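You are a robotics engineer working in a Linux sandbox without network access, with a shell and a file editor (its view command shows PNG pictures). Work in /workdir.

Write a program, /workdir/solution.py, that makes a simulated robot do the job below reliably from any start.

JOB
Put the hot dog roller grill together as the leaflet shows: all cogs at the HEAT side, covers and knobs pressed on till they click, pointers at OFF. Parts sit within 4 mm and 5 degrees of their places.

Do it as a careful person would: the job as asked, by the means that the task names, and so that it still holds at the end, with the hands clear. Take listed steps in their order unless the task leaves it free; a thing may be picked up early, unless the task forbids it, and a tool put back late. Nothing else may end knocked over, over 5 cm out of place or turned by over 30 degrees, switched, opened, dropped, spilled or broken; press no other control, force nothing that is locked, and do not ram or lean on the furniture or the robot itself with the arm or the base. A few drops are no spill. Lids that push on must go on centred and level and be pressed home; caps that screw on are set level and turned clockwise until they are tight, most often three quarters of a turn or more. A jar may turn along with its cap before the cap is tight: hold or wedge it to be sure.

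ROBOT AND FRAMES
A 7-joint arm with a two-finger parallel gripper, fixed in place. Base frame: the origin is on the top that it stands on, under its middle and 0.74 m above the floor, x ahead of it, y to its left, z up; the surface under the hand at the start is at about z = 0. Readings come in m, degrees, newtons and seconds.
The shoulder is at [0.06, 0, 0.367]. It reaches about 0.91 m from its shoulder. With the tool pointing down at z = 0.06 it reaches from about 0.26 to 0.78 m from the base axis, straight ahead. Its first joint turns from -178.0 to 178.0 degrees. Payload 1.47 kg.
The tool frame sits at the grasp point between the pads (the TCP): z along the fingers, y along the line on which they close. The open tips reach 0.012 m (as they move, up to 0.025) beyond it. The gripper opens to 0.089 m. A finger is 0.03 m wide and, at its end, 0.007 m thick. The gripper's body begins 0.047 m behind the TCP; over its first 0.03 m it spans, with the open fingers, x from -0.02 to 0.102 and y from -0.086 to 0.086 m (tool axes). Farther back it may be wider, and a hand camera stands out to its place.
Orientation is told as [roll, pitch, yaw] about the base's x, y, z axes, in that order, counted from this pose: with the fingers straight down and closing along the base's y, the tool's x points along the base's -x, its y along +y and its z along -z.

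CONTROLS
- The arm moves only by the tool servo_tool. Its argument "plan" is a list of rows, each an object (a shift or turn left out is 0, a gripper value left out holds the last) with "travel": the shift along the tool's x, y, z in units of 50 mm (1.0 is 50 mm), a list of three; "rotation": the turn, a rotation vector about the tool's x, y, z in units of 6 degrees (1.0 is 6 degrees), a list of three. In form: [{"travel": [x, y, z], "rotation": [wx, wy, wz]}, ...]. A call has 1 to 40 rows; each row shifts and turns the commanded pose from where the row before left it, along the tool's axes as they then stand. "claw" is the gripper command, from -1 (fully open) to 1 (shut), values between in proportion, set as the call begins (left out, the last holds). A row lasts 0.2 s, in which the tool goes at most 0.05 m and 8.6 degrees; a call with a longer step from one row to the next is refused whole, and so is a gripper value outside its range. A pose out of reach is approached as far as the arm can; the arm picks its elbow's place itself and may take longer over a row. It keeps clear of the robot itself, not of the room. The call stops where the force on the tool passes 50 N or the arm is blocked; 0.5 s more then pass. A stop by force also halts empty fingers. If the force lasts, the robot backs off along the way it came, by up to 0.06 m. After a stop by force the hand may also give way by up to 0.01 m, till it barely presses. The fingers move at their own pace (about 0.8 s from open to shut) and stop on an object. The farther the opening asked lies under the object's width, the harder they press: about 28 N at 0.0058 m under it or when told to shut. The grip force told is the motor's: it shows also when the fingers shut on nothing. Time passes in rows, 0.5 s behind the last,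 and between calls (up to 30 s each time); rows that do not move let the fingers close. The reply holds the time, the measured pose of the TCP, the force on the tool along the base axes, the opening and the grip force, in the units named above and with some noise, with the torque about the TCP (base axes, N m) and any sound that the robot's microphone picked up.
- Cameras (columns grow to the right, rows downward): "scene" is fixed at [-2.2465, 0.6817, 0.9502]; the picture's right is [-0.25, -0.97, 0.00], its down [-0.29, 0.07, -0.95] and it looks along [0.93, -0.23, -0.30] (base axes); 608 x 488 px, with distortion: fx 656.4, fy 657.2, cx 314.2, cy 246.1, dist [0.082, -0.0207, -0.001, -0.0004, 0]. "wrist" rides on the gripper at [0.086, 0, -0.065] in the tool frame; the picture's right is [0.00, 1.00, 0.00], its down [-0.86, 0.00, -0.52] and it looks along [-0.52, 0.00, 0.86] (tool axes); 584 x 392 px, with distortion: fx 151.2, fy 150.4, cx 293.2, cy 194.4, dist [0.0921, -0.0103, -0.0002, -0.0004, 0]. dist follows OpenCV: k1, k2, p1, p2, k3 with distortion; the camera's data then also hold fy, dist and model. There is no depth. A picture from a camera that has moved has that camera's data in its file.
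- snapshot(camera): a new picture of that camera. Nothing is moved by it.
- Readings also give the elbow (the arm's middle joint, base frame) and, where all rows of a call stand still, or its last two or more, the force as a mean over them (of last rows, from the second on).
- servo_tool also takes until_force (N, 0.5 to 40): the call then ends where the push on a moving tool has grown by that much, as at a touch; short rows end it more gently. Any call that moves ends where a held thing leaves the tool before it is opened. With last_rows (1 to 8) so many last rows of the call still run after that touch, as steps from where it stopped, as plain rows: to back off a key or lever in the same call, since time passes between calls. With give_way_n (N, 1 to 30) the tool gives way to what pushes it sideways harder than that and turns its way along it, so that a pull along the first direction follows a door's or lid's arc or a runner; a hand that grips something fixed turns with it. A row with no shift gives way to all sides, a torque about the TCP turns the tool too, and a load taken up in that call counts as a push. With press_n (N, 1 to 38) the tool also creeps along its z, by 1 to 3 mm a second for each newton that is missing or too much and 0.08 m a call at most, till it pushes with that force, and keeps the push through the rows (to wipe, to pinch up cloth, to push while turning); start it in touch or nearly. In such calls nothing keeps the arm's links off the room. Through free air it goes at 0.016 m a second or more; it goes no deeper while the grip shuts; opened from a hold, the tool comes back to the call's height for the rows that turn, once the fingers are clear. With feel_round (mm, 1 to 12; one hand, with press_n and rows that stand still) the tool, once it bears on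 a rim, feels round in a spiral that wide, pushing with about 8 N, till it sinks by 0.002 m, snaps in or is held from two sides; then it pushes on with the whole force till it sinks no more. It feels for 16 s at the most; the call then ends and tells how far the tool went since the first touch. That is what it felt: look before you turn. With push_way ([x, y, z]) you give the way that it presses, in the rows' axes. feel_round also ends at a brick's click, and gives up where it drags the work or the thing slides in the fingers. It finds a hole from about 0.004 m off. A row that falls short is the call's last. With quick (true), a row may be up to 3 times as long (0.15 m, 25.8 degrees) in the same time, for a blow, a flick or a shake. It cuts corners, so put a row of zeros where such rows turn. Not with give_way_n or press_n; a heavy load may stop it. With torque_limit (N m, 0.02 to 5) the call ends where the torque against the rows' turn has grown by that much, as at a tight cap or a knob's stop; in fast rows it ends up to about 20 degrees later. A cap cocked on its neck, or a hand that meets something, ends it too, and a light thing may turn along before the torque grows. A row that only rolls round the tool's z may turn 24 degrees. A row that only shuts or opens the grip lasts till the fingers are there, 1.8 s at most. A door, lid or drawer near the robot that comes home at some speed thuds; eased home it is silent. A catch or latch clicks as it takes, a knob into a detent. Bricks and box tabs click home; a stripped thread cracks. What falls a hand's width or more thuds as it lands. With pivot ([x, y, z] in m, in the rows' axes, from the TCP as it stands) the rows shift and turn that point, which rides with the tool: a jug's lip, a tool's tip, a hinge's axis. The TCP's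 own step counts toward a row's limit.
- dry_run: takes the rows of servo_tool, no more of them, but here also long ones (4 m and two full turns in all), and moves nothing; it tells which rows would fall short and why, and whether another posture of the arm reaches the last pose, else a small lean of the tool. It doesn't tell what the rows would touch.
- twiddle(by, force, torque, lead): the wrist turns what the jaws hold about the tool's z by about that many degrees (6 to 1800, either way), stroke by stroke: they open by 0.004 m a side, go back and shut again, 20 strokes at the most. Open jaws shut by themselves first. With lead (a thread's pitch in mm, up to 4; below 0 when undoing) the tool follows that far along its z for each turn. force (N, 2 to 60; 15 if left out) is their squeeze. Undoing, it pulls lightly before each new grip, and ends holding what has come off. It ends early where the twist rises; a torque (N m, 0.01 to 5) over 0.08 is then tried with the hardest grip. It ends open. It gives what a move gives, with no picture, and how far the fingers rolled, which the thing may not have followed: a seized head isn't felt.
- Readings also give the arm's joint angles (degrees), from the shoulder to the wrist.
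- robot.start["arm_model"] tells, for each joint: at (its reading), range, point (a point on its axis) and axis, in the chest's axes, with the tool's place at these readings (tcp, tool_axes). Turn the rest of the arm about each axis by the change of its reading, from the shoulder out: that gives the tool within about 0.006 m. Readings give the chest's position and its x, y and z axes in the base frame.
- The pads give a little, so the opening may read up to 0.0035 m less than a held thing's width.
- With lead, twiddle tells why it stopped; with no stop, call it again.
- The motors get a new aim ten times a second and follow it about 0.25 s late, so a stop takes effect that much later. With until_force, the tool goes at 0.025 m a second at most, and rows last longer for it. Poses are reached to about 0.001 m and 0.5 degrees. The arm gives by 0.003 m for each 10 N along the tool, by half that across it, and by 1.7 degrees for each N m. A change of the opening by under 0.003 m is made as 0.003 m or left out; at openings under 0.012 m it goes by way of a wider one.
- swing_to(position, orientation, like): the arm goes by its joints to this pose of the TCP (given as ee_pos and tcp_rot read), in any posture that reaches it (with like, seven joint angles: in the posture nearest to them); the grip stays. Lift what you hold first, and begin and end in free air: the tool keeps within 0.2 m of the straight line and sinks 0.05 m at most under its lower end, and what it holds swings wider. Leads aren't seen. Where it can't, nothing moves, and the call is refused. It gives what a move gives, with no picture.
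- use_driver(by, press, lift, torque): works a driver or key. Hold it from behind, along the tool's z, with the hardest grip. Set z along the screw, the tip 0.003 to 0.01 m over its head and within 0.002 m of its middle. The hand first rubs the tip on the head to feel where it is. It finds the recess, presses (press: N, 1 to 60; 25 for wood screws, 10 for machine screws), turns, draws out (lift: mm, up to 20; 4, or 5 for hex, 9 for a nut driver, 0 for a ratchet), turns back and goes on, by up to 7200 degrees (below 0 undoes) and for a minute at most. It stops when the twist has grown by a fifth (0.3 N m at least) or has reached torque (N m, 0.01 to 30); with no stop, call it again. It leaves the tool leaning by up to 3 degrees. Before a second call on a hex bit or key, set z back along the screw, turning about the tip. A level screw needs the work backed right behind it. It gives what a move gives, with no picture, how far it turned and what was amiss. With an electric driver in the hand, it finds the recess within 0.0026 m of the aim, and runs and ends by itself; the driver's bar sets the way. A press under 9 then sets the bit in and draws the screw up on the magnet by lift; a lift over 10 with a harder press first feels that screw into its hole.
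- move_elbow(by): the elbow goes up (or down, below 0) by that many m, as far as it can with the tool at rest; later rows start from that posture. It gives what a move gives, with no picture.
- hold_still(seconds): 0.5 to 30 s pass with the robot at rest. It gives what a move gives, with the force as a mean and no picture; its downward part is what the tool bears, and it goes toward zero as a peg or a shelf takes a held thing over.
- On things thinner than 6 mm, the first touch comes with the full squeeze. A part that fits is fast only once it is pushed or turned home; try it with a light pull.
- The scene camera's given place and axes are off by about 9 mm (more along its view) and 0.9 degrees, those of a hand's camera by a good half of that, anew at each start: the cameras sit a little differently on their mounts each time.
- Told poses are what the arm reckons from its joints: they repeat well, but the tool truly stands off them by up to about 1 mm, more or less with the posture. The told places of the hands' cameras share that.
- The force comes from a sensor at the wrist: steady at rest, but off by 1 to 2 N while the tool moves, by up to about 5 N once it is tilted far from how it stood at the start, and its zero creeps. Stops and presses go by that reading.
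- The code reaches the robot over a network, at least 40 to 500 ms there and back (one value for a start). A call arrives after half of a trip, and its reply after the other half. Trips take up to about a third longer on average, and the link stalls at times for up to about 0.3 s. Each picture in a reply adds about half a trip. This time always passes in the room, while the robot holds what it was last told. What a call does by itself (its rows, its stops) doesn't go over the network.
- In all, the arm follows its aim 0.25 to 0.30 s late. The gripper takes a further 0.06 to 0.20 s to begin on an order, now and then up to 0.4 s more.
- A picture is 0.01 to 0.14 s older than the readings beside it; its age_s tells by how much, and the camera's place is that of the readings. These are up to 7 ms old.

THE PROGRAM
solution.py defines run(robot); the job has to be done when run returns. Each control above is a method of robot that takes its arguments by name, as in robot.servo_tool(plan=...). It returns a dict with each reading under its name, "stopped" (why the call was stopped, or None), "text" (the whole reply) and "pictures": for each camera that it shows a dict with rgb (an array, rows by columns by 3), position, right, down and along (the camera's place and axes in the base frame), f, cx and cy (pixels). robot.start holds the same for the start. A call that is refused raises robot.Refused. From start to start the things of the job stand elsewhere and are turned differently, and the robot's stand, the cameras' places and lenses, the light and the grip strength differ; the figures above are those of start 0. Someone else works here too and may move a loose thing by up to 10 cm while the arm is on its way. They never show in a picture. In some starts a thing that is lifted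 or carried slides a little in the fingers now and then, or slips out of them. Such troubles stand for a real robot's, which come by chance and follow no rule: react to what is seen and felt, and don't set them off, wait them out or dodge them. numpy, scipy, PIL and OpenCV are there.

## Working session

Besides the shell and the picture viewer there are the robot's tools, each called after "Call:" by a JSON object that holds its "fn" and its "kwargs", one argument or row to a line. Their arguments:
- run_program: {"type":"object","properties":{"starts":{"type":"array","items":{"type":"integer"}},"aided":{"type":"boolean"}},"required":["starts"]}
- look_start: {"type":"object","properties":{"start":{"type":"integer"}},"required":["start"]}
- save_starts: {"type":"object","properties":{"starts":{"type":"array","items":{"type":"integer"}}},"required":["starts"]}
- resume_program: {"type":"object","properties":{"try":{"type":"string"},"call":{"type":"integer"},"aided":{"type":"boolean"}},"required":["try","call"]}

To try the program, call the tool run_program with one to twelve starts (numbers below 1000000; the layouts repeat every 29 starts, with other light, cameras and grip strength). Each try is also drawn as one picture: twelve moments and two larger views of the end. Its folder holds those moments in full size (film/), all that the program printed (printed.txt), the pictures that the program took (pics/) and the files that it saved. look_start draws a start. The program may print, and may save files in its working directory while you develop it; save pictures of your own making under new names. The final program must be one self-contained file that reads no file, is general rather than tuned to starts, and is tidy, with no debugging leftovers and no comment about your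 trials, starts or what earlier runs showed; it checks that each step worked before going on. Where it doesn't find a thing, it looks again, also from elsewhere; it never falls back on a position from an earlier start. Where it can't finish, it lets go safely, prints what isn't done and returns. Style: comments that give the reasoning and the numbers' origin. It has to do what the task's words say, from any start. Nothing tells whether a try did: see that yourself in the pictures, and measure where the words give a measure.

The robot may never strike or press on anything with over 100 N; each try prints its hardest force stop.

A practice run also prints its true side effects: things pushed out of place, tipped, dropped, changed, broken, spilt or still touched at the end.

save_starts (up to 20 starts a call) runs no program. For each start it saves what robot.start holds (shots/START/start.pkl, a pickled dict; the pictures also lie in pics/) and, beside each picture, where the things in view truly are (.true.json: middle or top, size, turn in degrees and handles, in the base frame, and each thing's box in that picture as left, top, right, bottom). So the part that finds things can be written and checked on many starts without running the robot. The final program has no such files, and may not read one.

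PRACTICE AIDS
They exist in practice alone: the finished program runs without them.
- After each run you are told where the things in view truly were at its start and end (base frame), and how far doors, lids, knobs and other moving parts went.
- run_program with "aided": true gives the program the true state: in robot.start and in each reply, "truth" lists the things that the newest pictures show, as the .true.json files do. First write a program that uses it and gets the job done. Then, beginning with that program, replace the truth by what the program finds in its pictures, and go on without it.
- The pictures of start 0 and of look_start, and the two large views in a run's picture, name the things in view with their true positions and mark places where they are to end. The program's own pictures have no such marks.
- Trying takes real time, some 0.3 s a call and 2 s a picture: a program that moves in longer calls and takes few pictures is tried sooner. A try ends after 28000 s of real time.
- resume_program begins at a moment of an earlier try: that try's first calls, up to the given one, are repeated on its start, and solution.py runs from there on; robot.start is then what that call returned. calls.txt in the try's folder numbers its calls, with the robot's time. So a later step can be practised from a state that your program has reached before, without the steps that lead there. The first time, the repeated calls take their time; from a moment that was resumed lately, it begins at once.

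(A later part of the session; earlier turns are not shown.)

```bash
        """The grill as a close view shows it; a part in that view shares its errors."""
        room = self.room
        screens = room.fitted() + ([(view.tool @ self.held[1], self.held[0].bulk)] if self.held else [])
        grill, share = fit([view], grill_edges, room.grill, (1, 1, 0.5, 0, 0, 0.2), screens=screens)
        shown = sum(len(P) for _, P, _ in visible_edges(view, grill_edges, room.grill, screens))
        print('  local grill', ((inv(room.grill) @ grill)[:3, 3] / MM).round(1), round(heading((inv(room.grill) @ grill)[:, 0]), 2), round(share, 2), shown)  # DEV
        if shown > 40 and share < 0.45:
            raise Trouble('the grill is not where it was')
        return grill

    def refind(self, kind, pose, views):
        """Settle a loose part on close views; whoever else works here may have moved it."""
        screens = [] if on_grill(pose) else self.room.screens()
        found, share = locate(kind, views, pose, screens)
        print('  refind', ((inv(pose) @ found)[:3, 3] / MM).round(1), round(heading((inv(pose) @ found)[:, 0]), 1), round(found[2, 2], 1), round(share, 2), self.err(kind, found))  # DEV
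        if share > kind.likely:
            pose[:] = kind.refine(found, views, screens)
        elif not on_grill(pose):
            self.room.forget(pose)
            raise Trouble('it is not where it was seen')

    def measure_grip(self, view):
        """See how the part sits in the fingers, in which it may slide."""
        kind, grip = self.held
        pose, share = kind.in_hand(view, view.tool @ grip, self.room.screens() + self.room.fitted())
        new = inv(view.tool) @ pose
        print('  grip', ((new[:3, 3] - grip[:3, 3]) / MM).round(1), Rotation.from_matrix(new[:3, :3] @ grip[:3, :3].T).as_rotvec(degrees=True).round(1), round(share, 2), self.err(kind, pose, view.tool))  # DEV
        if share > 0.4:
            self.held = kind, new

    # ------------------------------------------------------------ moving

    def load(self, sag=True):
        """Points through what the hand holds, in the tool's frame."""
        if not self.held:
            return np.zeros((0, 3))
        kind, grip = self.held
        return apply(grip, filled(kind.bulk - np.outer([sag, 0], [0, 0, kind.sag]), 0.02))

    def way_out(self, points):
        """Where to go up from; what lies under the stand's plate is drawn out first."""
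        start = self.arm.aim
        ways = [(0, start)]
        for yaw, length in itertools.product(range(0, 360, 45), (0.02, 0.05)):
            way = frame(yaw=heading(start[:, 0]) + yaw)[:3, 0]
            ways.append((3 + 30 * length, shifted(start, way * length)))
        best, least = start, np.inf
        for cost, T in sorted(ways, key=first):
            if cost < least:
                poses = np.vstack([sweep(start, T)[1:], sweep(T, aloft(T))])
                cost += strain(aloft(T)) + crowding(self.room, poses, points, 0.008)
                if cost < least:
                    best, least = T, cost
        return best

    def travel(self, target):
        """Go to a pose, leaving and arriving upright. Low down, the last stretch ends at a touch."""
        arm, room = self.arm, self.room
        hand = hand_points(round(arm.gap, 3))
        start = self.way_out(np.vstack([hand, self.load(sag=False)]))
        if start is not arm.aim:
            print('  draw out', ((start - arm.aim)[:3, 3] / MM).round())  # DEV
            arm.servo(start, 0.01)
        # The tips stand 8 mm beyond the hand's points.
        points = np.vstack([hand, self.load(), [[0, 0, TIP]]])
        way = self.held and best_route(room, low_routes(room, start, target, points, self.load()), points)
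        if self.held: print('  route', way and [(float(round(polar(T)[0], 2)), round(polar(T)[1]), round(T[2, 3] / MM)) for T in way])  # DEV
        way = way or best_route(room, high_routes(start, target), points)
        if not way:
            raise Trouble('the way is blocked')
        for pose in way:
            distance, angle = apart(arm.aim, pose)
            if angle > 1 or np.hypot(*(pose - arm.aim)[:2, 3]) > 0.005:
                arm.glide(pose)
            elif distance > 0.0005:
                arm.servo(pose, 0.02 if self.held else 0.03)
        arm.servo(target, **({'step': 0.005, 'until_force': 8} if arm.aim[2, 3] > target[2, 3] + 0.002 else {}))
        if np.any(np.greater(apart(arm.tool, target), (0.005, 2))):
            raise Trouble('the arm met something')

    def touch(self, target):
        """Bring the shut fingers down onto something that should be at a tool pose."""
        self.arm.servo(raised(target, -0.006), 0.002, until_force=3)
        return self.arm.tool[2, 3] - target[2, 3]

    # ------------------------------------------------------------ picking

    def approach(self, kind, ways):
        """Choose a part, go over it, and see exactly how it lies. Returns its pose and the move."""
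        arm, room = self.arm, self.room
        self.focus = None
        if not room.lying(kind):
            raise Trouble('it is not to be seen')
        # One that lies on the grill or on top of others is in the way, so it goes first.
        pose = self.focus = min(room.lying(kind), key=lambda T: (
            -max(T[2, 3], 0.03), best_way(room, kind, T, ways)[0]))
        move = next_move(room, kind, pose, ways)
        self.travel(raised(pose @ move.grasp, 0.1))
        views = [self.look()]
        self.refind(kind, pose, views)
        move = next_move(room, kind, pose, ways)
        print('  plan', move.how, _f(stance(pose @ move.grasp), 2), _f(stance((room.grill if move.how == 'fit' else BASE) @ move.end @ move.grasp), 2))  # DEV
        arm.fingers(0 if move.how == 'drag' else kind.opening)
        if np.any(np.greater(apart(arm.aim, raised(pose @ move.grasp, 0.1)), (0.03, 20))):
            self.travel(raised(pose @ move.grasp, 0.1))
        arm.servo(raised(pose @ move.grasp, 0.035))
        before = pose.copy()
        self.refind(kind, pose, [self.look()] + views)
        if apart(before, pose)[1] > 25:
            return self.approach(kind, ways)
        arm.servo(raised(pose @ move.grasp, 0.03))
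        return pose, move

    def take(self, kind, pose, grasp):
        arm, room = self.arm, self.room
        target = pose @ grasp
        room.forget(pose)
        room.failures.append(target)
        arm.servo(target, 0.005, until_force=5)
        if apart(arm.tool, target)[0] > 0.003:
            raise Trouble('the fingers met something')
        arm.fingers(0)
        if abs(arm.gap - kind.width) > 0.003:
            arm.fingers(kind.opening)
            raise Trouble('the fingers missed it')
        room.failures.pop()
        arm.width = kind.width
        # The fingers have centred the part between them.
        self.held = kind, inv(grasp) @ frame(z=target[2, 3] - arm.tool[2, 3])
        arm.servo(raised(arm.aim, 0.02), 0.005)
        self.measure_grip(self.look())

    def drag(self, pose, move):
        """4 N let the pads' rubber take a part along."""
        arm = self.arm
        self.touch(pose @ move.grasp)
        arm.servo(shifted(arm.aim, (move.end - pose)[:3, 3]), 0.006,
                  press_n=4, push_way=arm.down, give_way_n=10)
        arm.servo(raised(arm.aim, 0.045))
        pose[:] = move.end

    # ------------------------------------------------------------ putting in

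    def let_go(self):
        self.arm.fingers(self.held[0].release)
        self.held = None
        self.arm.servo(raised(self.arm.aim, 0.045), 0.01)

    def park(self, spot):
        """Set the held part down on the table."""
        kind, grip = self.held
        self.focus = spot
        self.travel(raised(spot @ inv(grip), 0.035))
        self.arm.servo(raised(spot @ inv(grip), -0.012), 0.002, until_force=4)
        self.let_go()
        self.room.loose.append((kind, spot))

    def lower_in(self, end):
        """Lower the held part onto its place. Returns how far over that it came to rest."""
        arm, room = self.arm, self.room
        kind = self.held[0]

        def place(grill):
            return grill @ end @ inv(self.held[1])

        self.focus = room.grill
        self.travel(raised(place(room.grill), kind.hover + 0.003))
        # A roller has the least play, 3 mm along its axis.
        for shift in (0, 1.2, -1.2):
            if shift:
                arm.servo(raised(place(room.grill), kind.hover + 0.003))
            view = self.look()
            self.measure_grip(view)
            grill = self.local_grill(view)
            target = shifted(place(grill), (grill @ end)[:3, 0] * shift * MM)
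            arm.servo(raised(target, kind.hover))
            arm.clicked = False
            arm.servo(raised(target, -0.005), 0.002, until_force=6, give_way_n=2)
            print('  touch at', ((inv(grill) @ arm.tool - inv(grill) @ target)[:3, 3] / MM).round(1), round(apart(arm.tool, target)[1], 1))  # DEV
            if arm.tool[2, 3] - target[2, 3] < kind.seated:
                return arm.tool[2, 3] - target[2, 3]
        room.failures.append(target)
        raise Trouble('it does not go in')

    def press_home(self, forces):
        for force in forces:
            if not self.arm.clicked:
                self.arm.press(force)

    def feel(self, kind, goal, ways):
        """Press on a part's top with the shut fingers. Returns how much too high it is."""
        arm, room = self.arm, self.room
        top = apply(room.grill @ goal, [0, 0, kind.top])
        target = min((fingertip(room.grill @ end @ grasp, top) for _, grasp, end in ways),
                     key=lambda T: stand(room, T, 0))
        arm.fingers(0)
        self.travel(raised(target, 0.025))
        high = self.touch(target)
        if kind.clicks and high < 0.004:
            self.press_home((18, 26, 34))
        arm.servo(raised(arm.aim, 0.03))
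        print('  felt', round(high / MM, 1), arm.clicked)  # DEV
        return high

    def put_in(self, goal, end, ways):
        """Fit the held part and check it. One that isn't right counts as loose again."""
        arm, room = self.arm, self.room
        kind = self.held[0]
        high = self.lower_in(end)
        if kind.clicks:
            # Knobs click by 18 N and covers by 24; from 28 on they slide in the fingers.
            self.press_home((14, 20, 26))
        self.let_go()
        arm.servo(aloft(arm.aim))
        view = self.look()
        place = self.local_grill(view) @ goal
        pose = kind.as_fitted(view, place, room.fitted())
        print('  RESULT', kind.name, arm.clicked, pose is not None and ((inv(place) @ pose)[:3, 3] / MM).round(1), pose is not None and round(heading((inv(place) @ pose)[:, 0]), 1), self.err(kind, room.grill @ goal))  # DEV
        good = pose is not None and np.all(np.less(apart(pose, place), (0.003, 3)))
        if good and kind.clicks and not arm.clicked:
            self.feel(kind, goal, ways)
            good = arm.clicked
        elif good and kind is ROLLER and abs(high) > 0.0025:
            # It has slid in the fingers, or an axle hangs on a block, 14 mm up.
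            good = self.feel(kind, goal, ways) < 0.003
        if good:
            room.placed.append((kind, goal))
        else:
            room.loose.append((kind, place if pose is None else pose))

    # ------------------------------------------------------------ the steps

    def set_aside(self):
        kind, grip = self.held
        for spot in free_spots(self.room, kind, self.arm.tool):
            if stand(self.room, spot @ inv(grip), kind.release) < 8:
                return self.park(spot)
        raise Trouble('there is no room to set it down')

    def recover(self, kind):
        """Get the hand free and up, and see where things are now."""
        arm, room = self.arm, self.room
        at_grill = self.focus is room.grill
        if self.held and arm.width:
            self.set_aside()
        elif self.held:
            _drop(self)  # DEV
            self.focus, self.held = arm.tool @ self.held[1], None
        if at_grill:
            self.refind_grill()
        if self.focus is not None:
            self.survey(self.focus)
        if len(room.lying(kind)) < self.wanted.count(kind):
            self.survey()

    def step(self):
        """One move toward fitting the next part."""
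        kind, goal = STEPS[len(self.room.placed)]
        ways = ways_in(self.room, kind, goal)
        if not ways:
            raise Trouble('the hand cannot get to its place')
        pose, move = self.approach(kind, ways)
        if move.how == 'drag':
            return self.drag(pose, move)
        self.take(kind, pose, move.grasp)
        if move.how == 'park':
            return self.park(move.end)
        self.put_in(goal, move.end, ways)

    def work(self):
        """Go through the steps; a part is given up after 12 moves that didn't fit it."""
        troubled, tries = False, collections.Counter()
        while self.wanted and tries[len(self.wanted)] < (12 if self.room else 3):
            kind = self.wanted[0]
            tries[len(self.wanted)] += 1
            print('==', kind.name, 11 - len(self.wanted))  # DEV
            try:
                if not self.room:
                    self.begin(tries[len(STEPS)] - 1)
                elif troubled:
                    self.recover(kind)
                troubled = False
                self.step()
            except (Trouble, self.arm.robot.Refused) as trouble:
                print(f'Trouble with the {kind.name}: {trouble}.')
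                troubled = True

    def retire(self):
        """Let go of what is held, and lift the hand clear."""
        arm = self.arm
        with contextlib.suppress(Trouble, arm.robot.Refused):
            if self.held and arm.width:
                self.set_aside()
        with contextlib.suppress(Trouble, arm.robot.Refused):
            if self.held and arm.width:
                arm.servo(at_height(arm.aim, 0.02), 0.005, until_force=4)
                self.let_go()
            self.held = None
            if self.room:
                self.travel(at_height(arm.aim, max(arm.aim[2, 3], 0.24)))

    def err(self, kind, pose, axes=None):  # DEV
        return _err(self.arm.robot, kind, pose, axes)  # DEV


def run(robot):
    job = Job(robot)
    job.work()
    job.retire()
    if job.wanted:
        print('Not done:', ', '.join(kind.name for kind in job.wanted))
    if job.room:  # DEV
        job.travel(hand_pose(max(polar(job.room.grill)[0], 0.3), polar(job.room.grill)[1], 0.24))  # DEV
        _final(job)  # DEV
EOF
sed -i 's/^import collections$/import collections\nimport contextlib/' src/a_geom.py
cat >> dbg.py <<'EOF'
def _final(job):
    job.arm.look(); T=job.arm.robot.truth or []
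    g=[t for t in T if t['name']=='roller grill']
    if not g: return
    G=frame(*g[0]['centre'][:2],0,g[0]['yaw']); out=[]; bad=0
    for kind,goal in STEPS:
        c=kind.middle(G@goal); C=[t for t in T if t['name']==kind.name]
        if not C: out.append('?'); bad+=1; continue
        t=min(C,key=lambda t:np.linalg.norm(t['centre']-c)); d=(t['centre']-c)*1000
        per={PAN:90,COVER:180}.get(kind,360); a=(t['yaw']-g[0]['yaw']+per/2)%per-per/2
        bad+=np.linalg.norm(d)>3.5 or abs(a)>4 or d[2]>0.9
        out.append(f'{np.linalg.norm(d):.0f}/{a:.0f}')
    print('FINAL','BAD' if bad else 'ok',' '.join(out))
EOF
cat >> lib.py <<'EOF'
def wrap(d): return (d+180)%360-180
EOF
python3 - <<'EOF'
s=open('/workdir/tp.py').read()
s=s.replace("room.off_table=np.zeros(room.ground.bare.shape)","room.table=(frame(),np.array([[-1.,-1,-1],[1,1,1]]))")
i=s.index("        if cost==np.inf:"); j=s.index("        else: s+=f' {cost:.1f}'")
s=s[:i]+"""        if cost==np.inf:
            try: m=next_move(room,kind,p,ways); g,spot=m.grasp,m.end; s+=f' [{kind.name[-4:]} {m.how} {stance(p@g)[[0,4,5]].round(2)} {polar(spot)[0]:.2f} then {best_way(room,kind,spot,ways)[0]:.1f}]'; B=spot@g; end=goal
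            except Trouble as e: s+=f' [{kind.name[-4:]} FAIL {len(ways)}]'; room.loose=[l for l in room.loose if l[1] is not p]; continue
"""+s[j:]
s=s.replace("        if w: s+=f'(n{len(w)} {w[0][2,3]*1000:.0f}>{w[-1][2,3]*1000:.0f})'","        if w: pass")
open('/workdir/tp.py','w').write(s)
EOF
sh build.sh; (python3 tp.py 7 0 10 > /tmp/a.txt 2>&1 &  python3 tp.py 21 23 25 28 > /tmp/b.txt 2>&1; wait; cat /tmp/a.txt /tmp/b.txt)
```

```text
7: 0.0 0.6 4.9 4.4 4.7 4.7 0.1 [over drag [ 0.79 25.    0.  ] 0.68 then 0.2] 0.6 2.5 35s
0: 0.0 0.7 4.9 4.8 4.4 6.9 1.3 [over drag [ 0.78 25.   -0.  ] 0.67 then 0.1] 0.3 0.9 36s
10: 0.0 0.5 5.0 4.8 4.5 7.3 0.1 [over drag [ 0.79 25.    0.  ] 0.70 then 0.7] 0.4 0.8 36s
21: 0.0 0.6 5.0 4.6 4.7 5.1 0.1 [over drag [ 0.81 35.   -0.  ] 0.68 then 5.7] 0.5 [knob none 564] 32s
23: 0.1 0.7 5.0 4.6 4.1 5.1 0.1 [over drag [ 0.79 25.   -0.  ] 0.70 then 1.9] 0.3 1.1 34s
25: 0.0 0.8 4.9 4.2 4.6 4.4 0.1 [over FAIL 4] 3.3 7.6 33s
28: 0.0 0.7 5.0 4.6 4.6 8.8 1.0 [over drag [0.67 0.   0.  ] 0.62 then inf] 0.8 7.7 39s
```

```bash
cd /workdir; (python3 t16.py 018_start30 018_start33 017_start30 > /tmp/a.txt 2>&1 &  python3 t16.py 018_start35 018_start36 017_start35 > /tmp/b.txt 2>&1; wait; cat /tmp/a.txt /tmp/b.txt | grep -v "MISS \[\] FALSE \[\]")
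```

```text
018_start30 320 2 MISS [('l knob', [0.39, -0.69])] FALSE [('l knob', [0.39, -0.69])] 8.0
018_start30 420 1 MISS [('l knob', [0.2, -0.78])] FALSE [] 9.3
018_start33 4 10 MISS [('ip pan', [0.22, -0.16]), ('l knob', [0.22, -0.33])] FALSE [('roller', [0.27, -0.12])] 16.4
018_start33 287 1 MISS [('l knob', [0.22, -0.33])] FALSE [('l knob', [0.22, -0.33]), ('l knob', [0.04, -0.12])] 10.3
017_start30 274 4 MISS [('l knob', [0.39, -0.69])] FALSE [('l knob', [0.4, -0.68])] 7.3
017_start30 361 2 MISS [('l knob', [0.26, -0.49])] FALSE [('l knob', [0.26, -0.49]), ('l knob', [0.06, 0.2])] 6.3
017_start30 425 1 MISS [('l knob', [0.26, -0.49])] FALSE [('l knob', [0.26, -0.49])] 9.8
017_start30 441 1 MISS [('l knob', [0.26, -0.49])] FALSE [('l knob', [0.26, -0.49])] 13.6
017_start30 456 1 MISS [('l knob', [0.26, -0.49])] FALSE [('l knob', [0.26, -0.49])] 10.8
017_start30 470 1 MISS [('l knob', [0.26, -0.49])] FALSE [('l knob', [0.26, -0.49])] 10.3
017_start30 485 1 MISS [('l knob', [0.26, -0.49])] FALSE [('l knob', [0.26, -0.49])] 13.0
018_start36 241 3 MISS [(' cover', [0.56, -0.62]), ('l knob', [0.26, -0.68])] FALSE [('l knob', [0.27, -0.66])] 9.2
018_start36 255 3 MISS [] FALSE [(' cover', [0.12, -0.01])] 6.8
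018_start36 288 3 MISS [(' cover', [0.57, -0.63])] FALSE [] 7.7
018_start36 335 3 MISS [(' cover', [0.58, -0.64])] FALSE [] 10.2
017_start35 319 3 MISS [] FALSE [('l knob', [0.58, 0.61])] 10.5
017_start35 395 2 MISS [('l knob', [0.19, -0.4])] FALSE [('l knob', [0.18, -0.41])] 12.7
017_start35 440 1 MISS [('l knob', [0.19, -0.4])] FALSE [('l knob', [0.19, -0.4])] 11.2
017_start35 463 1 MISS [('l knob', [0.19, -0.4])] FALSE [('l knob', [0.19, -0.4])] 8.2
017_start35 478 1 MISS [('l knob', [0.19, -0.4])] FALSE [('l knob', [0.18, -0.4])] 9.9
017_start35 493 1 MISS [('l knob', [0.19, -0.4])] FALSE [('l knob', [0.6, 0.61]), ('l knob', [0.19, -0.4])] 8.4
```

```bash
cd /workdir && ls && wc -l src/*.py dbg.py && cat src/a_geom.py src/b_view.py
```

```text
__pycache__
ba0.py
base0.py
base1.py
build.sh
cal2.pkl
cal2b.pkl
dbg.py
e1.py
e2.py
e3.py
e4.py
e5.py
e6.py
ex.sh
geo.py
h2.npy
k0.py
kin0.py
lib.py
m2.py
meas.py
old_arm.py
pics
pp.sh
runs
shots
solution.py
src
src_v1
src_v2
start0
t1.py
t10.py
t11.py
t12.py
t13.py
t14.py
t15.py
t16.py
t17.py
t18.py
t19.py
t2.py
t20.py
t3.py
t4.py
t5.py
t6.py
t7.py
t8.py
t9.py
tab.py
tp.py
tr.sh
tw.py
tw2.py
tw3.py
v
vv.py
  103 src/a_geom.py
  287 src/b_view.py
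  360 src/c_models.py
  195 src/d_arm.py
  127 src/e_room.py
  256 src/f_plan.py
  408 src/g_job.py
   61 dbg.py
 1797 total
import collections
import contextlib
import copy
import functools
import itertools
import operator

import cv2
import numpy as np
from scipy.ndimage import gaussian_filter1d, map_coordinates
from scipy.optimize import least_squares
from scipy.spatial.transform import Rotation

MM = 0.001


# ---------------------------------------------------------------- frames

def frame(x=0.0, y=0.0, z=0.0, yaw=0.0):
    """A 4 x 4 pose: a shift (m) and a turn about z (degrees)."""
    return nudge([x, y, z, 0, 0, np.radians(yaw)])


def nudge(v):
    """A 4 x 4 pose from a shift (m) and a rotation vector (rad)."""
    T = np.eye(4)
    T[:3, :3] = Rotation.from_rotvec(v[3:]).as_matrix()
    T[:3, 3] = v[:3]
    return T


def tilt(about_x=0.0, about_y=0.0):
    return nudge([0, 0, 0, np.radians(about_x), np.radians(about_y), 0])


def apply(T, points):
    """Points moved by a pose, or by each of a stack of poses."""
    shift = T[:3, 3] if T.ndim == 2 else T[:, None, :3, 3]
    return np.asarray(points, float) @ T[..., :3, :3].swapaxes(-1, -2) + shift


inv = np.linalg.inv


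def shifted(T, by):
    """A pose shifted along the base's axes."""
    T = T.copy()
    T[:3, 3] += by
    return T


def raised(T, dz):
    return shifted(T, (0, 0, dz))


def at_height(T, z):
    return raised(T, z - T[2, 3])


def heading(v):
    return np.degrees(np.arctan2(v[1], v[0]))


def apart(A, B):
    """Distance (m) and angle (degrees) between two poses."""
    turn = Rotation.from_matrix(A[:3, :3].T @ B[:3, :3]).magnitude()
    return np.linalg.norm(A[:3, 3] - B[:3, 3]), np.degrees(turn)


def box(xs, ys, zs):
    """Lower and upper corner (m) of a box whose ranges are given in mm."""
    return np.sort(np.array([xs, ys, zs], float).T, axis=0) * MM


def corners(b):
    return np.array(list(itertools.product(*b.T)))


def filled(b, spacing):
    """A grid of points through a box, its faces included."""
    return np.array(list(itertools.product(
        *[np.linspace(lo, hi, int((hi - lo) / spacing) + 2) for lo, hi in b.T])))


def ring(radius, z, x=0.0, y=0.0, n=32):
    """Corners (m) of a level circle given in mm, counter-clockwise from above."""
    a = np.arange(n) * 2 * np.pi / n
    return np.c_[x + radius * np.cos(a), y + radius * np.sin(a), np.full(n, z)] * MM


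def distance(points, T, b):
    """How far points are from the box b that stands at the pose T; below 0 inside."""
    d = abs((points - T[:3, 3]) @ T[:3, :3] - b.mean(0)) - (b[1] - b[0]) / 2
    return np.linalg.norm(np.maximum(d, 0), axis=-1) + np.minimum(d.max(-1), 0)


def crosses(start, ends, b):
    """Which lines from start to ends pass through the box b."""
    d = ends - start
    d = np.where(np.abs(d) < 1e-9, 1e-9, d)
    t0, t1 = (b[0] - start) / d, (b[1] - start) / d
    enter, leave = np.minimum(t0, t1).max(-1), np.maximum(t0, t1).min(-1)
    return (enter < leave) & (enter < 1) & (leave > 0)


# ---------------------------------------------------------------- pictures

def hand_boxes(gap):
    """Boxes (tool frame) that hold all of the hand that the wrist camera can see."""
    half = gap / 2 / MM
    parts = [box((-40, 30), (-90, 90), (-200, -40))]
    for s in (-1, 1):
        parts.append(box((-18, 18), (s * (half - 1.5), s * (half + 15)), (-45, 28)))
        parts.append(box((-15, 15), (s * (half - 1.5), s * (half + 45)), (-60, -12)))
    return parts


class View:
    """A wrist picture with its lens, and the hand's state when it was taken."""

    def __init__(self, picture, tool, gap, mount):
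        self.rgb = picture['rgb'].astype(np.float32)
        axes = np.array([picture['right'], picture['down'], picture['along']], float).T
        self.told = np.eye(4)
        self.told[:3, :3] = Rotation.from_matrix(axes).as_matrix()
        self.told[:3, 3] = picture['position']
        self.focal = np.array([picture['f'], picture['fy']])
        self.centre = np.array([picture['cx'], picture['cy']])
        self.dist = picture['dist']
        self.tool, self.gap = tool, gap
        self.mount = mount      # the mount's error; all views share this one array
        r, g, b = self.rgb.transpose(2, 0, 1)
        # Red paint is dark in green; black plastic is dark in red; steel has none of the
        # tint of the table or the paint, in light or in shade.
        self.channels = {'green': g, 'red': r, 'tint': 250 * np.log((r + g + 16) / (2 * b + 16))}

    @property
    def eye(self):
        return self.told @ self.mount

    def imagined(self, tool):
        """The same camera with the hand at another pose, to tell what it would see."""
        other = copy.copy(self)
        other.tool, other.told = tool, tool @ inv(self.tool) @ self.told
        return other

    def lens(self, q):
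        """Pixels of points in the camera's frame; far off the picture if out of view."""
        depth = np.maximum(q[..., 2], 1e-4)
        x, y = q[..., 0] / depth, q[..., 1] / depth
        r2 = x * x + y * y
        k1, k2, p1, p2 = self.dist[:4]
        g = 1 + k1 * r2 + k2 * r2 * r2
        uv = np.stack([x * g + 2 * p1 * x * y + p2 * (r2 + 2 * x * x),
                       y * g + p1 * (r2 + 2 * y * y) + 2 * p2 * x * y], -1)
        return np.where(r2[..., None] < 5, uv * self.focal + self.centre, -1000.0)

    def pixels(self, points):
        return self.lens(apply(inv(self.eye), points))

    def read(self, channel, points):
        uv = self.pixels(points)
        return map_coordinates(self.channels[channel], [uv[..., 1], uv[..., 0]], order=1)

    def sees(self, points, screens=(), margin=3):
        """Which points are in the picture and behind neither the hand nor a (pose, box)."""
        uv = self.pixels(points)
        size = np.array(self.rgb.shape[1::-1])
        seen = ((uv > margin) & (uv < size - 1 - margin)).all(-1)
        for T, b in [(self.tool, b) for b in hand_boxes(self.gap)] + list(screens):
            back = inv(T)
            seen &= ~crosses(apply(back, self.eye[:3, 3]), apply(back, points), b)
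        return seen


def outline(points, to_camera):
    """The silhouette of a convex solid, as edges with the solid on their dark side."""
    q = apply(to_camera, points)
    flat = (q[:, :2] / np.maximum(q[:, 2:], 1e-3)).astype(np.float32)
    return loop(points[cv2.convexHull(flat, clockwise=True, returnPoints=False)[:, 0]])


def loop(points):
    return np.stack([points, np.roll(points, -1, 0)], 1)


def edge_points(edges, spacing):
    """Evenly spread points on edges (n x 2 x 3), and the edges' directions there."""
    along = edges[:, 1] - edges[:, 0]
    length = np.linalg.norm(along, axis=1)
    ends = np.cumsum(length)
    s = np.arange(spacing / 2, ends[-1], spacing)
    i = np.searchsorted(ends, s)
    way = along[i] / length[i, None]
    return edges[i, 1] - way * (ends[i] - s)[:, None], way


def visible_edges(view, model, pose, screens):
    """For each group of a model's edges its channel, the points that the view shows
    (in the model's frame) and their normals in the picture, from dark to light.

    A model maps the pose in the camera's frame to groups of (channel, edges,
    spacing of the points, boxes of its own that can hide them).
    """
    M = inv(view.eye) @ pose
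    for channel, edges, spacing, own in model(M):
        P, way = edge_points(edges, spacing)
        keep = view.sees(apply(pose, P), [(pose, b) for b in own] + list(screens))
        if keep.any():
            P, way = P[keep], way[keep]
            along = view.lens(apply(M, P + 1e-5 * way)) - view.lens(apply(M, P))
            yield channel, P, along[:, ::-1] * [-1, 1] / np.linalg.norm(along, axis=1)[:, None]


def find_edges(view, channel, uv, normal, reach):
    """For each pixel the offset along its normal to the next step from dark to light."""
    s = np.arange(-reach - 2, reach + 2.01, 0.5)
    side = normal[:, ::-1] * [1, -1]
    at = (uv[:, None, None] + s[:, None, None] * normal[:, None, None]
          + np.array([-1, 0, 1])[:, None] * side[:, None, None])
    profile = map_coordinates(view.channels[channel], [at[..., 1], at[..., 0]],
                              order=1, mode='nearest').mean(-1)
    slope = 2 * gaussian_filter1d(profile, 1.3, axis=1, order=1, mode='nearest')
    peak = (slope >= np.roll(slope, 1, 1)) & (slope > np.roll(slope, -1, 1)) & (abs(s) <= reach)
    merit = np.where(peak, np.sqrt(np.maximum(slope, 0)) * np.exp(-(s / reach) ** 2), 0)
    k = np.clip(merit.argmax(1), 1, len(s) - 2)
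    rows = np.arange(len(k))
    a, b, c = slope[rows, k - 1], slope[rows, k], slope[rows, k + 1]
    offset = s[k] + 0.25 * (a - c) / np.minimum(a - 2 * b + c, -1e-6)
    # Grain makes slopes of about 2 levels a pixel; from 15 on an edge counts in full.
    weight = np.clip((b - 3) / 12, 0, 1) * (merit.max(1) > 0)
    return np.where(weight > 0, offset, 0), weight


def measure(view, model, pose, reach, screens):
    """Edge offsets (px) of a model in a view, their weights, and their derivatives
    by a nudge of the thing (6) and of the camera's mount (6)."""
    M = inv(view.eye) @ pose
    out = [np.zeros((0, 14))]
    for channel, P, normal in visible_edges(view, model, pose, screens):
        Q = apply(M, P)
        uv = view.lens(Q)
        offset, weight = find_edges(view, channel, uv, normal, reach)
        J = np.stack([((view.lens(Q + e) - uv) * normal).sum(1)
                      for e in 1e-5 * np.eye(3)], -1) / 1e-5
        own = J @ M[:3, :3]
        out.append(np.c_[offset, weight, own, np.cross(P, own), -J, -np.cross(Q, J)])
    return np.vstack(out)


def fit(views, model, pose, spread, reaches=(3, 2, 1.5), screens=(), axes=None, calibrate=False):
    """Settle a model on the edges in some views.

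    spread tells how far the pose may be off along and about its own axes, or those
    of the frame axes (mm, degrees; 0 holds it fixed). With calibrate the camera's
    mount is fitted too.
    Returns the pose and the share of the visible edges that lie where they should.
    """
    sigma = np.r_[spread, [10, 10, 10, 1, 1, 1] if calibrate else np.zeros(6)]
    sigma = np.diag(sigma * np.tile(np.repeat([MM, np.radians(1)], 3), 2))
    if axes is not None:
        R, p = (inv(pose) @ axes)[:3, :3], (inv(pose) @ axes)[:3, 3]
        sigma[:6] = np.block([[R, np.cross(p, R.T).T], [0 * R, R]]) @ sigma[:6]
    moved = np.zeros(12)        # in units of sigma
    for reach in reaches:
        m = np.vstack([measure(v, model, pose, reach, screens) for v in views])
        if len(m) < 12:
            return pose, 0.0
        offset, weight, A = m[:, 0], m[:, 1], m[:, 2:] @ sigma
        step = np.zeros(12)
        for scale in np.geomspace(reach / 2, 0.5, 6):
            # Neighbouring points share their errors, so each counts as if 1 px unsure.
            w = weight / (1 + ((offset - A @ step) / scale) ** 2)
            step = np.linalg.solve(A.T @ (A * w[:, None]) + np.eye(12),
                                   A.T @ (w * offset) - moved)
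        moved += step
        pose = pose @ nudge(sigma[:6] @ step)
        if calibrate:
            views[0].mount[:] = views[0].mount @ nudge(sigma[6:] @ step)
    return pose, np.mean((weight > 0.1) & (abs(offset - A @ step) < 0.9))


def search(views, model, pose, ranges, screens=(), axes=None):
    """The pose on a grid round the given one whose edges match the pictures best.

    ranges maps an axis (0 to 5) of the pose, or of the frame axes, to (reach, step)
    in mm or degrees.
    """
    axes = pose if axes is None else axes
    steps = [np.arange(-ranges[k][0], ranges[k][0] + 1e-6, ranges[k][1]) if k in ranges
             else [0.0] for k in range(6)]
    grid = np.array(list(itertools.product(*steps)))
    turns = Rotation.from_rotvec(grid[:, 3:], degrees=True).as_matrix()
    score = np.zeros(len(grid))
    for view in views:
        M = inv(view.eye) @ axes
        for channel, P, normal in visible_edges(view, model, pose, screens):
            P, normal = apply(inv(axes) @ pose, P[::2]), normal[::2]
            soft = cv2.GaussianBlur(view.channels[channel], (0, 0), 1.3)
            slopes = np.dstack(np.gradient(soft)[::-1])
            uv = view.lens(apply(M, P @ turns.transpose(0, 2, 1) + grid[:, None, :3] * MM))
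            uv = uv.astype(np.float32)
            slope = cv2.remap(slopes, uv[..., 0], uv[..., 1], cv2.INTER_LINEAR)
            score += np.sqrt(np.clip((slope * normal).sum(-1) - 1, 0, 16)).sum(1)
    best = grid[score.argmax()]
    return axes @ nudge(np.r_[best[:3] * MM, np.radians(best[3:])]) @ inv(axes) @ pose


# ---------------------------------------------------------------- maps of the table

def ramp(value, zero, one):
    return np.clip((value - zero) / (one - zero), 0, 1)


def hues(view):
    """Log ratios red to green and green to blue; shade and exposure leave them alone."""
    logs = np.log(cv2.GaussianBlur(view.rgb, (0, 0), 0.7) + 8)
    return logs[..., 0] - logs[..., 1], logs[..., 1] - logs[..., 2]


def table_hue(views):
    """The hue of the table in this light: that of the yellowest fifth of the pixels."""
    a, b = np.hstack([np.reshape(hues(v), (2, -1)) for v in views])
    yellow = b - abs(a - 0.15)
    most = yellow > np.percentile(yellow, 80)
    return np.median(a[most]), np.median(b[most])


class Ground:
    """A square map of a level plane, merged from views. Each cell tells from 0 to 1
    how solid (unlike the table), red and dark it looks, and whether any view shows
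    bare table there."""

    def __init__(self, views, hue, middle, half, z=0.014, cell=0.004, screens=()):
        s = np.arange(-half, half, cell)
        self.cell, self.origin = cell, np.asarray(middle[:2]) - half
        x, y = np.meshgrid(middle[0] + s, middle[1] + s, indexing='ij')
        self.points = np.dstack([x, y, np.full_like(x, z)])
        self.bare = np.zeros(x.shape, bool)
        total, sums = np.zeros(x.shape), np.zeros((3,) + x.shape)
        for view in views:
            uv = view.pixels(self.points).astype(np.float32)
            seen = uv[..., 0] > 0
            seen[seen] = view.sees(self.points[seen], screens)
            classes = cv2.remap(self.classify(view, hue), uv[..., 0], uv[..., 1],
                                cv2.INTER_LINEAR).transpose(2, 0, 1)
            self.bare |= seen & (classes[0] < 0.3)
            # Near views are the sharpest and the least slanted.
            weight = seen / np.linalg.norm(self.points - view.eye[:3, 3], axis=-1) ** 8
            total += weight
            sums += weight * classes
        self.seen = total > 0
        self.solid, self.red, self.dark = sums / np.maximum(total, 1e-9)

    @staticmethod
    def classify(view, hue):
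        # Grey things lie about 0.42 under the table in green to blue, the paint more
        # than 0.6 over it in red to green. Shadows keep 40 % of the table's brightness.
        a, b = hues(view)
        yellow = ramp(b - hue[1], -0.3, -0.15) * ramp(a - hue[0], 0.45, 0.25)
        bright = view.channels['red'] / np.average(view.channels['red'], weights=yellow + 1e-6)
        return np.dstack([1 - yellow * ramp(bright, 0.22, 0.35), ramp(a - hue[0], 0.25, 0.6),
                          ramp(bright, 0.6, 0.35)]).astype(np.float32)

    def read(self, layer, points):
        cells = (np.asarray(points)[..., :2] - self.origin) / self.cell
        return map_coordinates(layer, np.moveaxis(cells, -1, 0), order=1, mode='nearest')

    def match(self, layer, length, width, yaws, count):
        """The best places (x, y, yaw) for a rectangle (m) that is filled in a layer,
        with that layer empty round it."""
        n = int((np.hypot(length, width) / 2 + 0.025) / self.cell)
        offsets = np.dstack([*np.mgrid[-n:n + 1, -n:n + 1], np.zeros((2 * n + 1,) * 2)]) * self.cell

        def outside(points, T):
            return (abs(apply(inv(T), points)[..., :2]) - [length / 2, width / 2]).max(-1)

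        layer = np.where(self.seen, layer, 0.3).astype(np.float32)
        scores = []
        for yaw in yaws:
            d = outside(offsets, frame(yaw=yaw))
            core, band = 1.0 * (d < -0.003), 1.0 * ((d > 0.005) & (d < 0.018))
            scores.append(cv2.filter2D(layer, -1, core / core.sum() - band / band.sum()))
        best, which = np.max(scores, 0), np.argmax(scores, 0)
        places = []
        while len(places) < count and best.max() > 0.15:
            at = np.unravel_index(best.argmax(), best.shape)
            places.append((*self.points[at][:2], yaws[which[at]]))
            best[outside(self.points, frame(*places[-1][:2], 0, places[-1][2])) < 0.01] = 0
        return places
```

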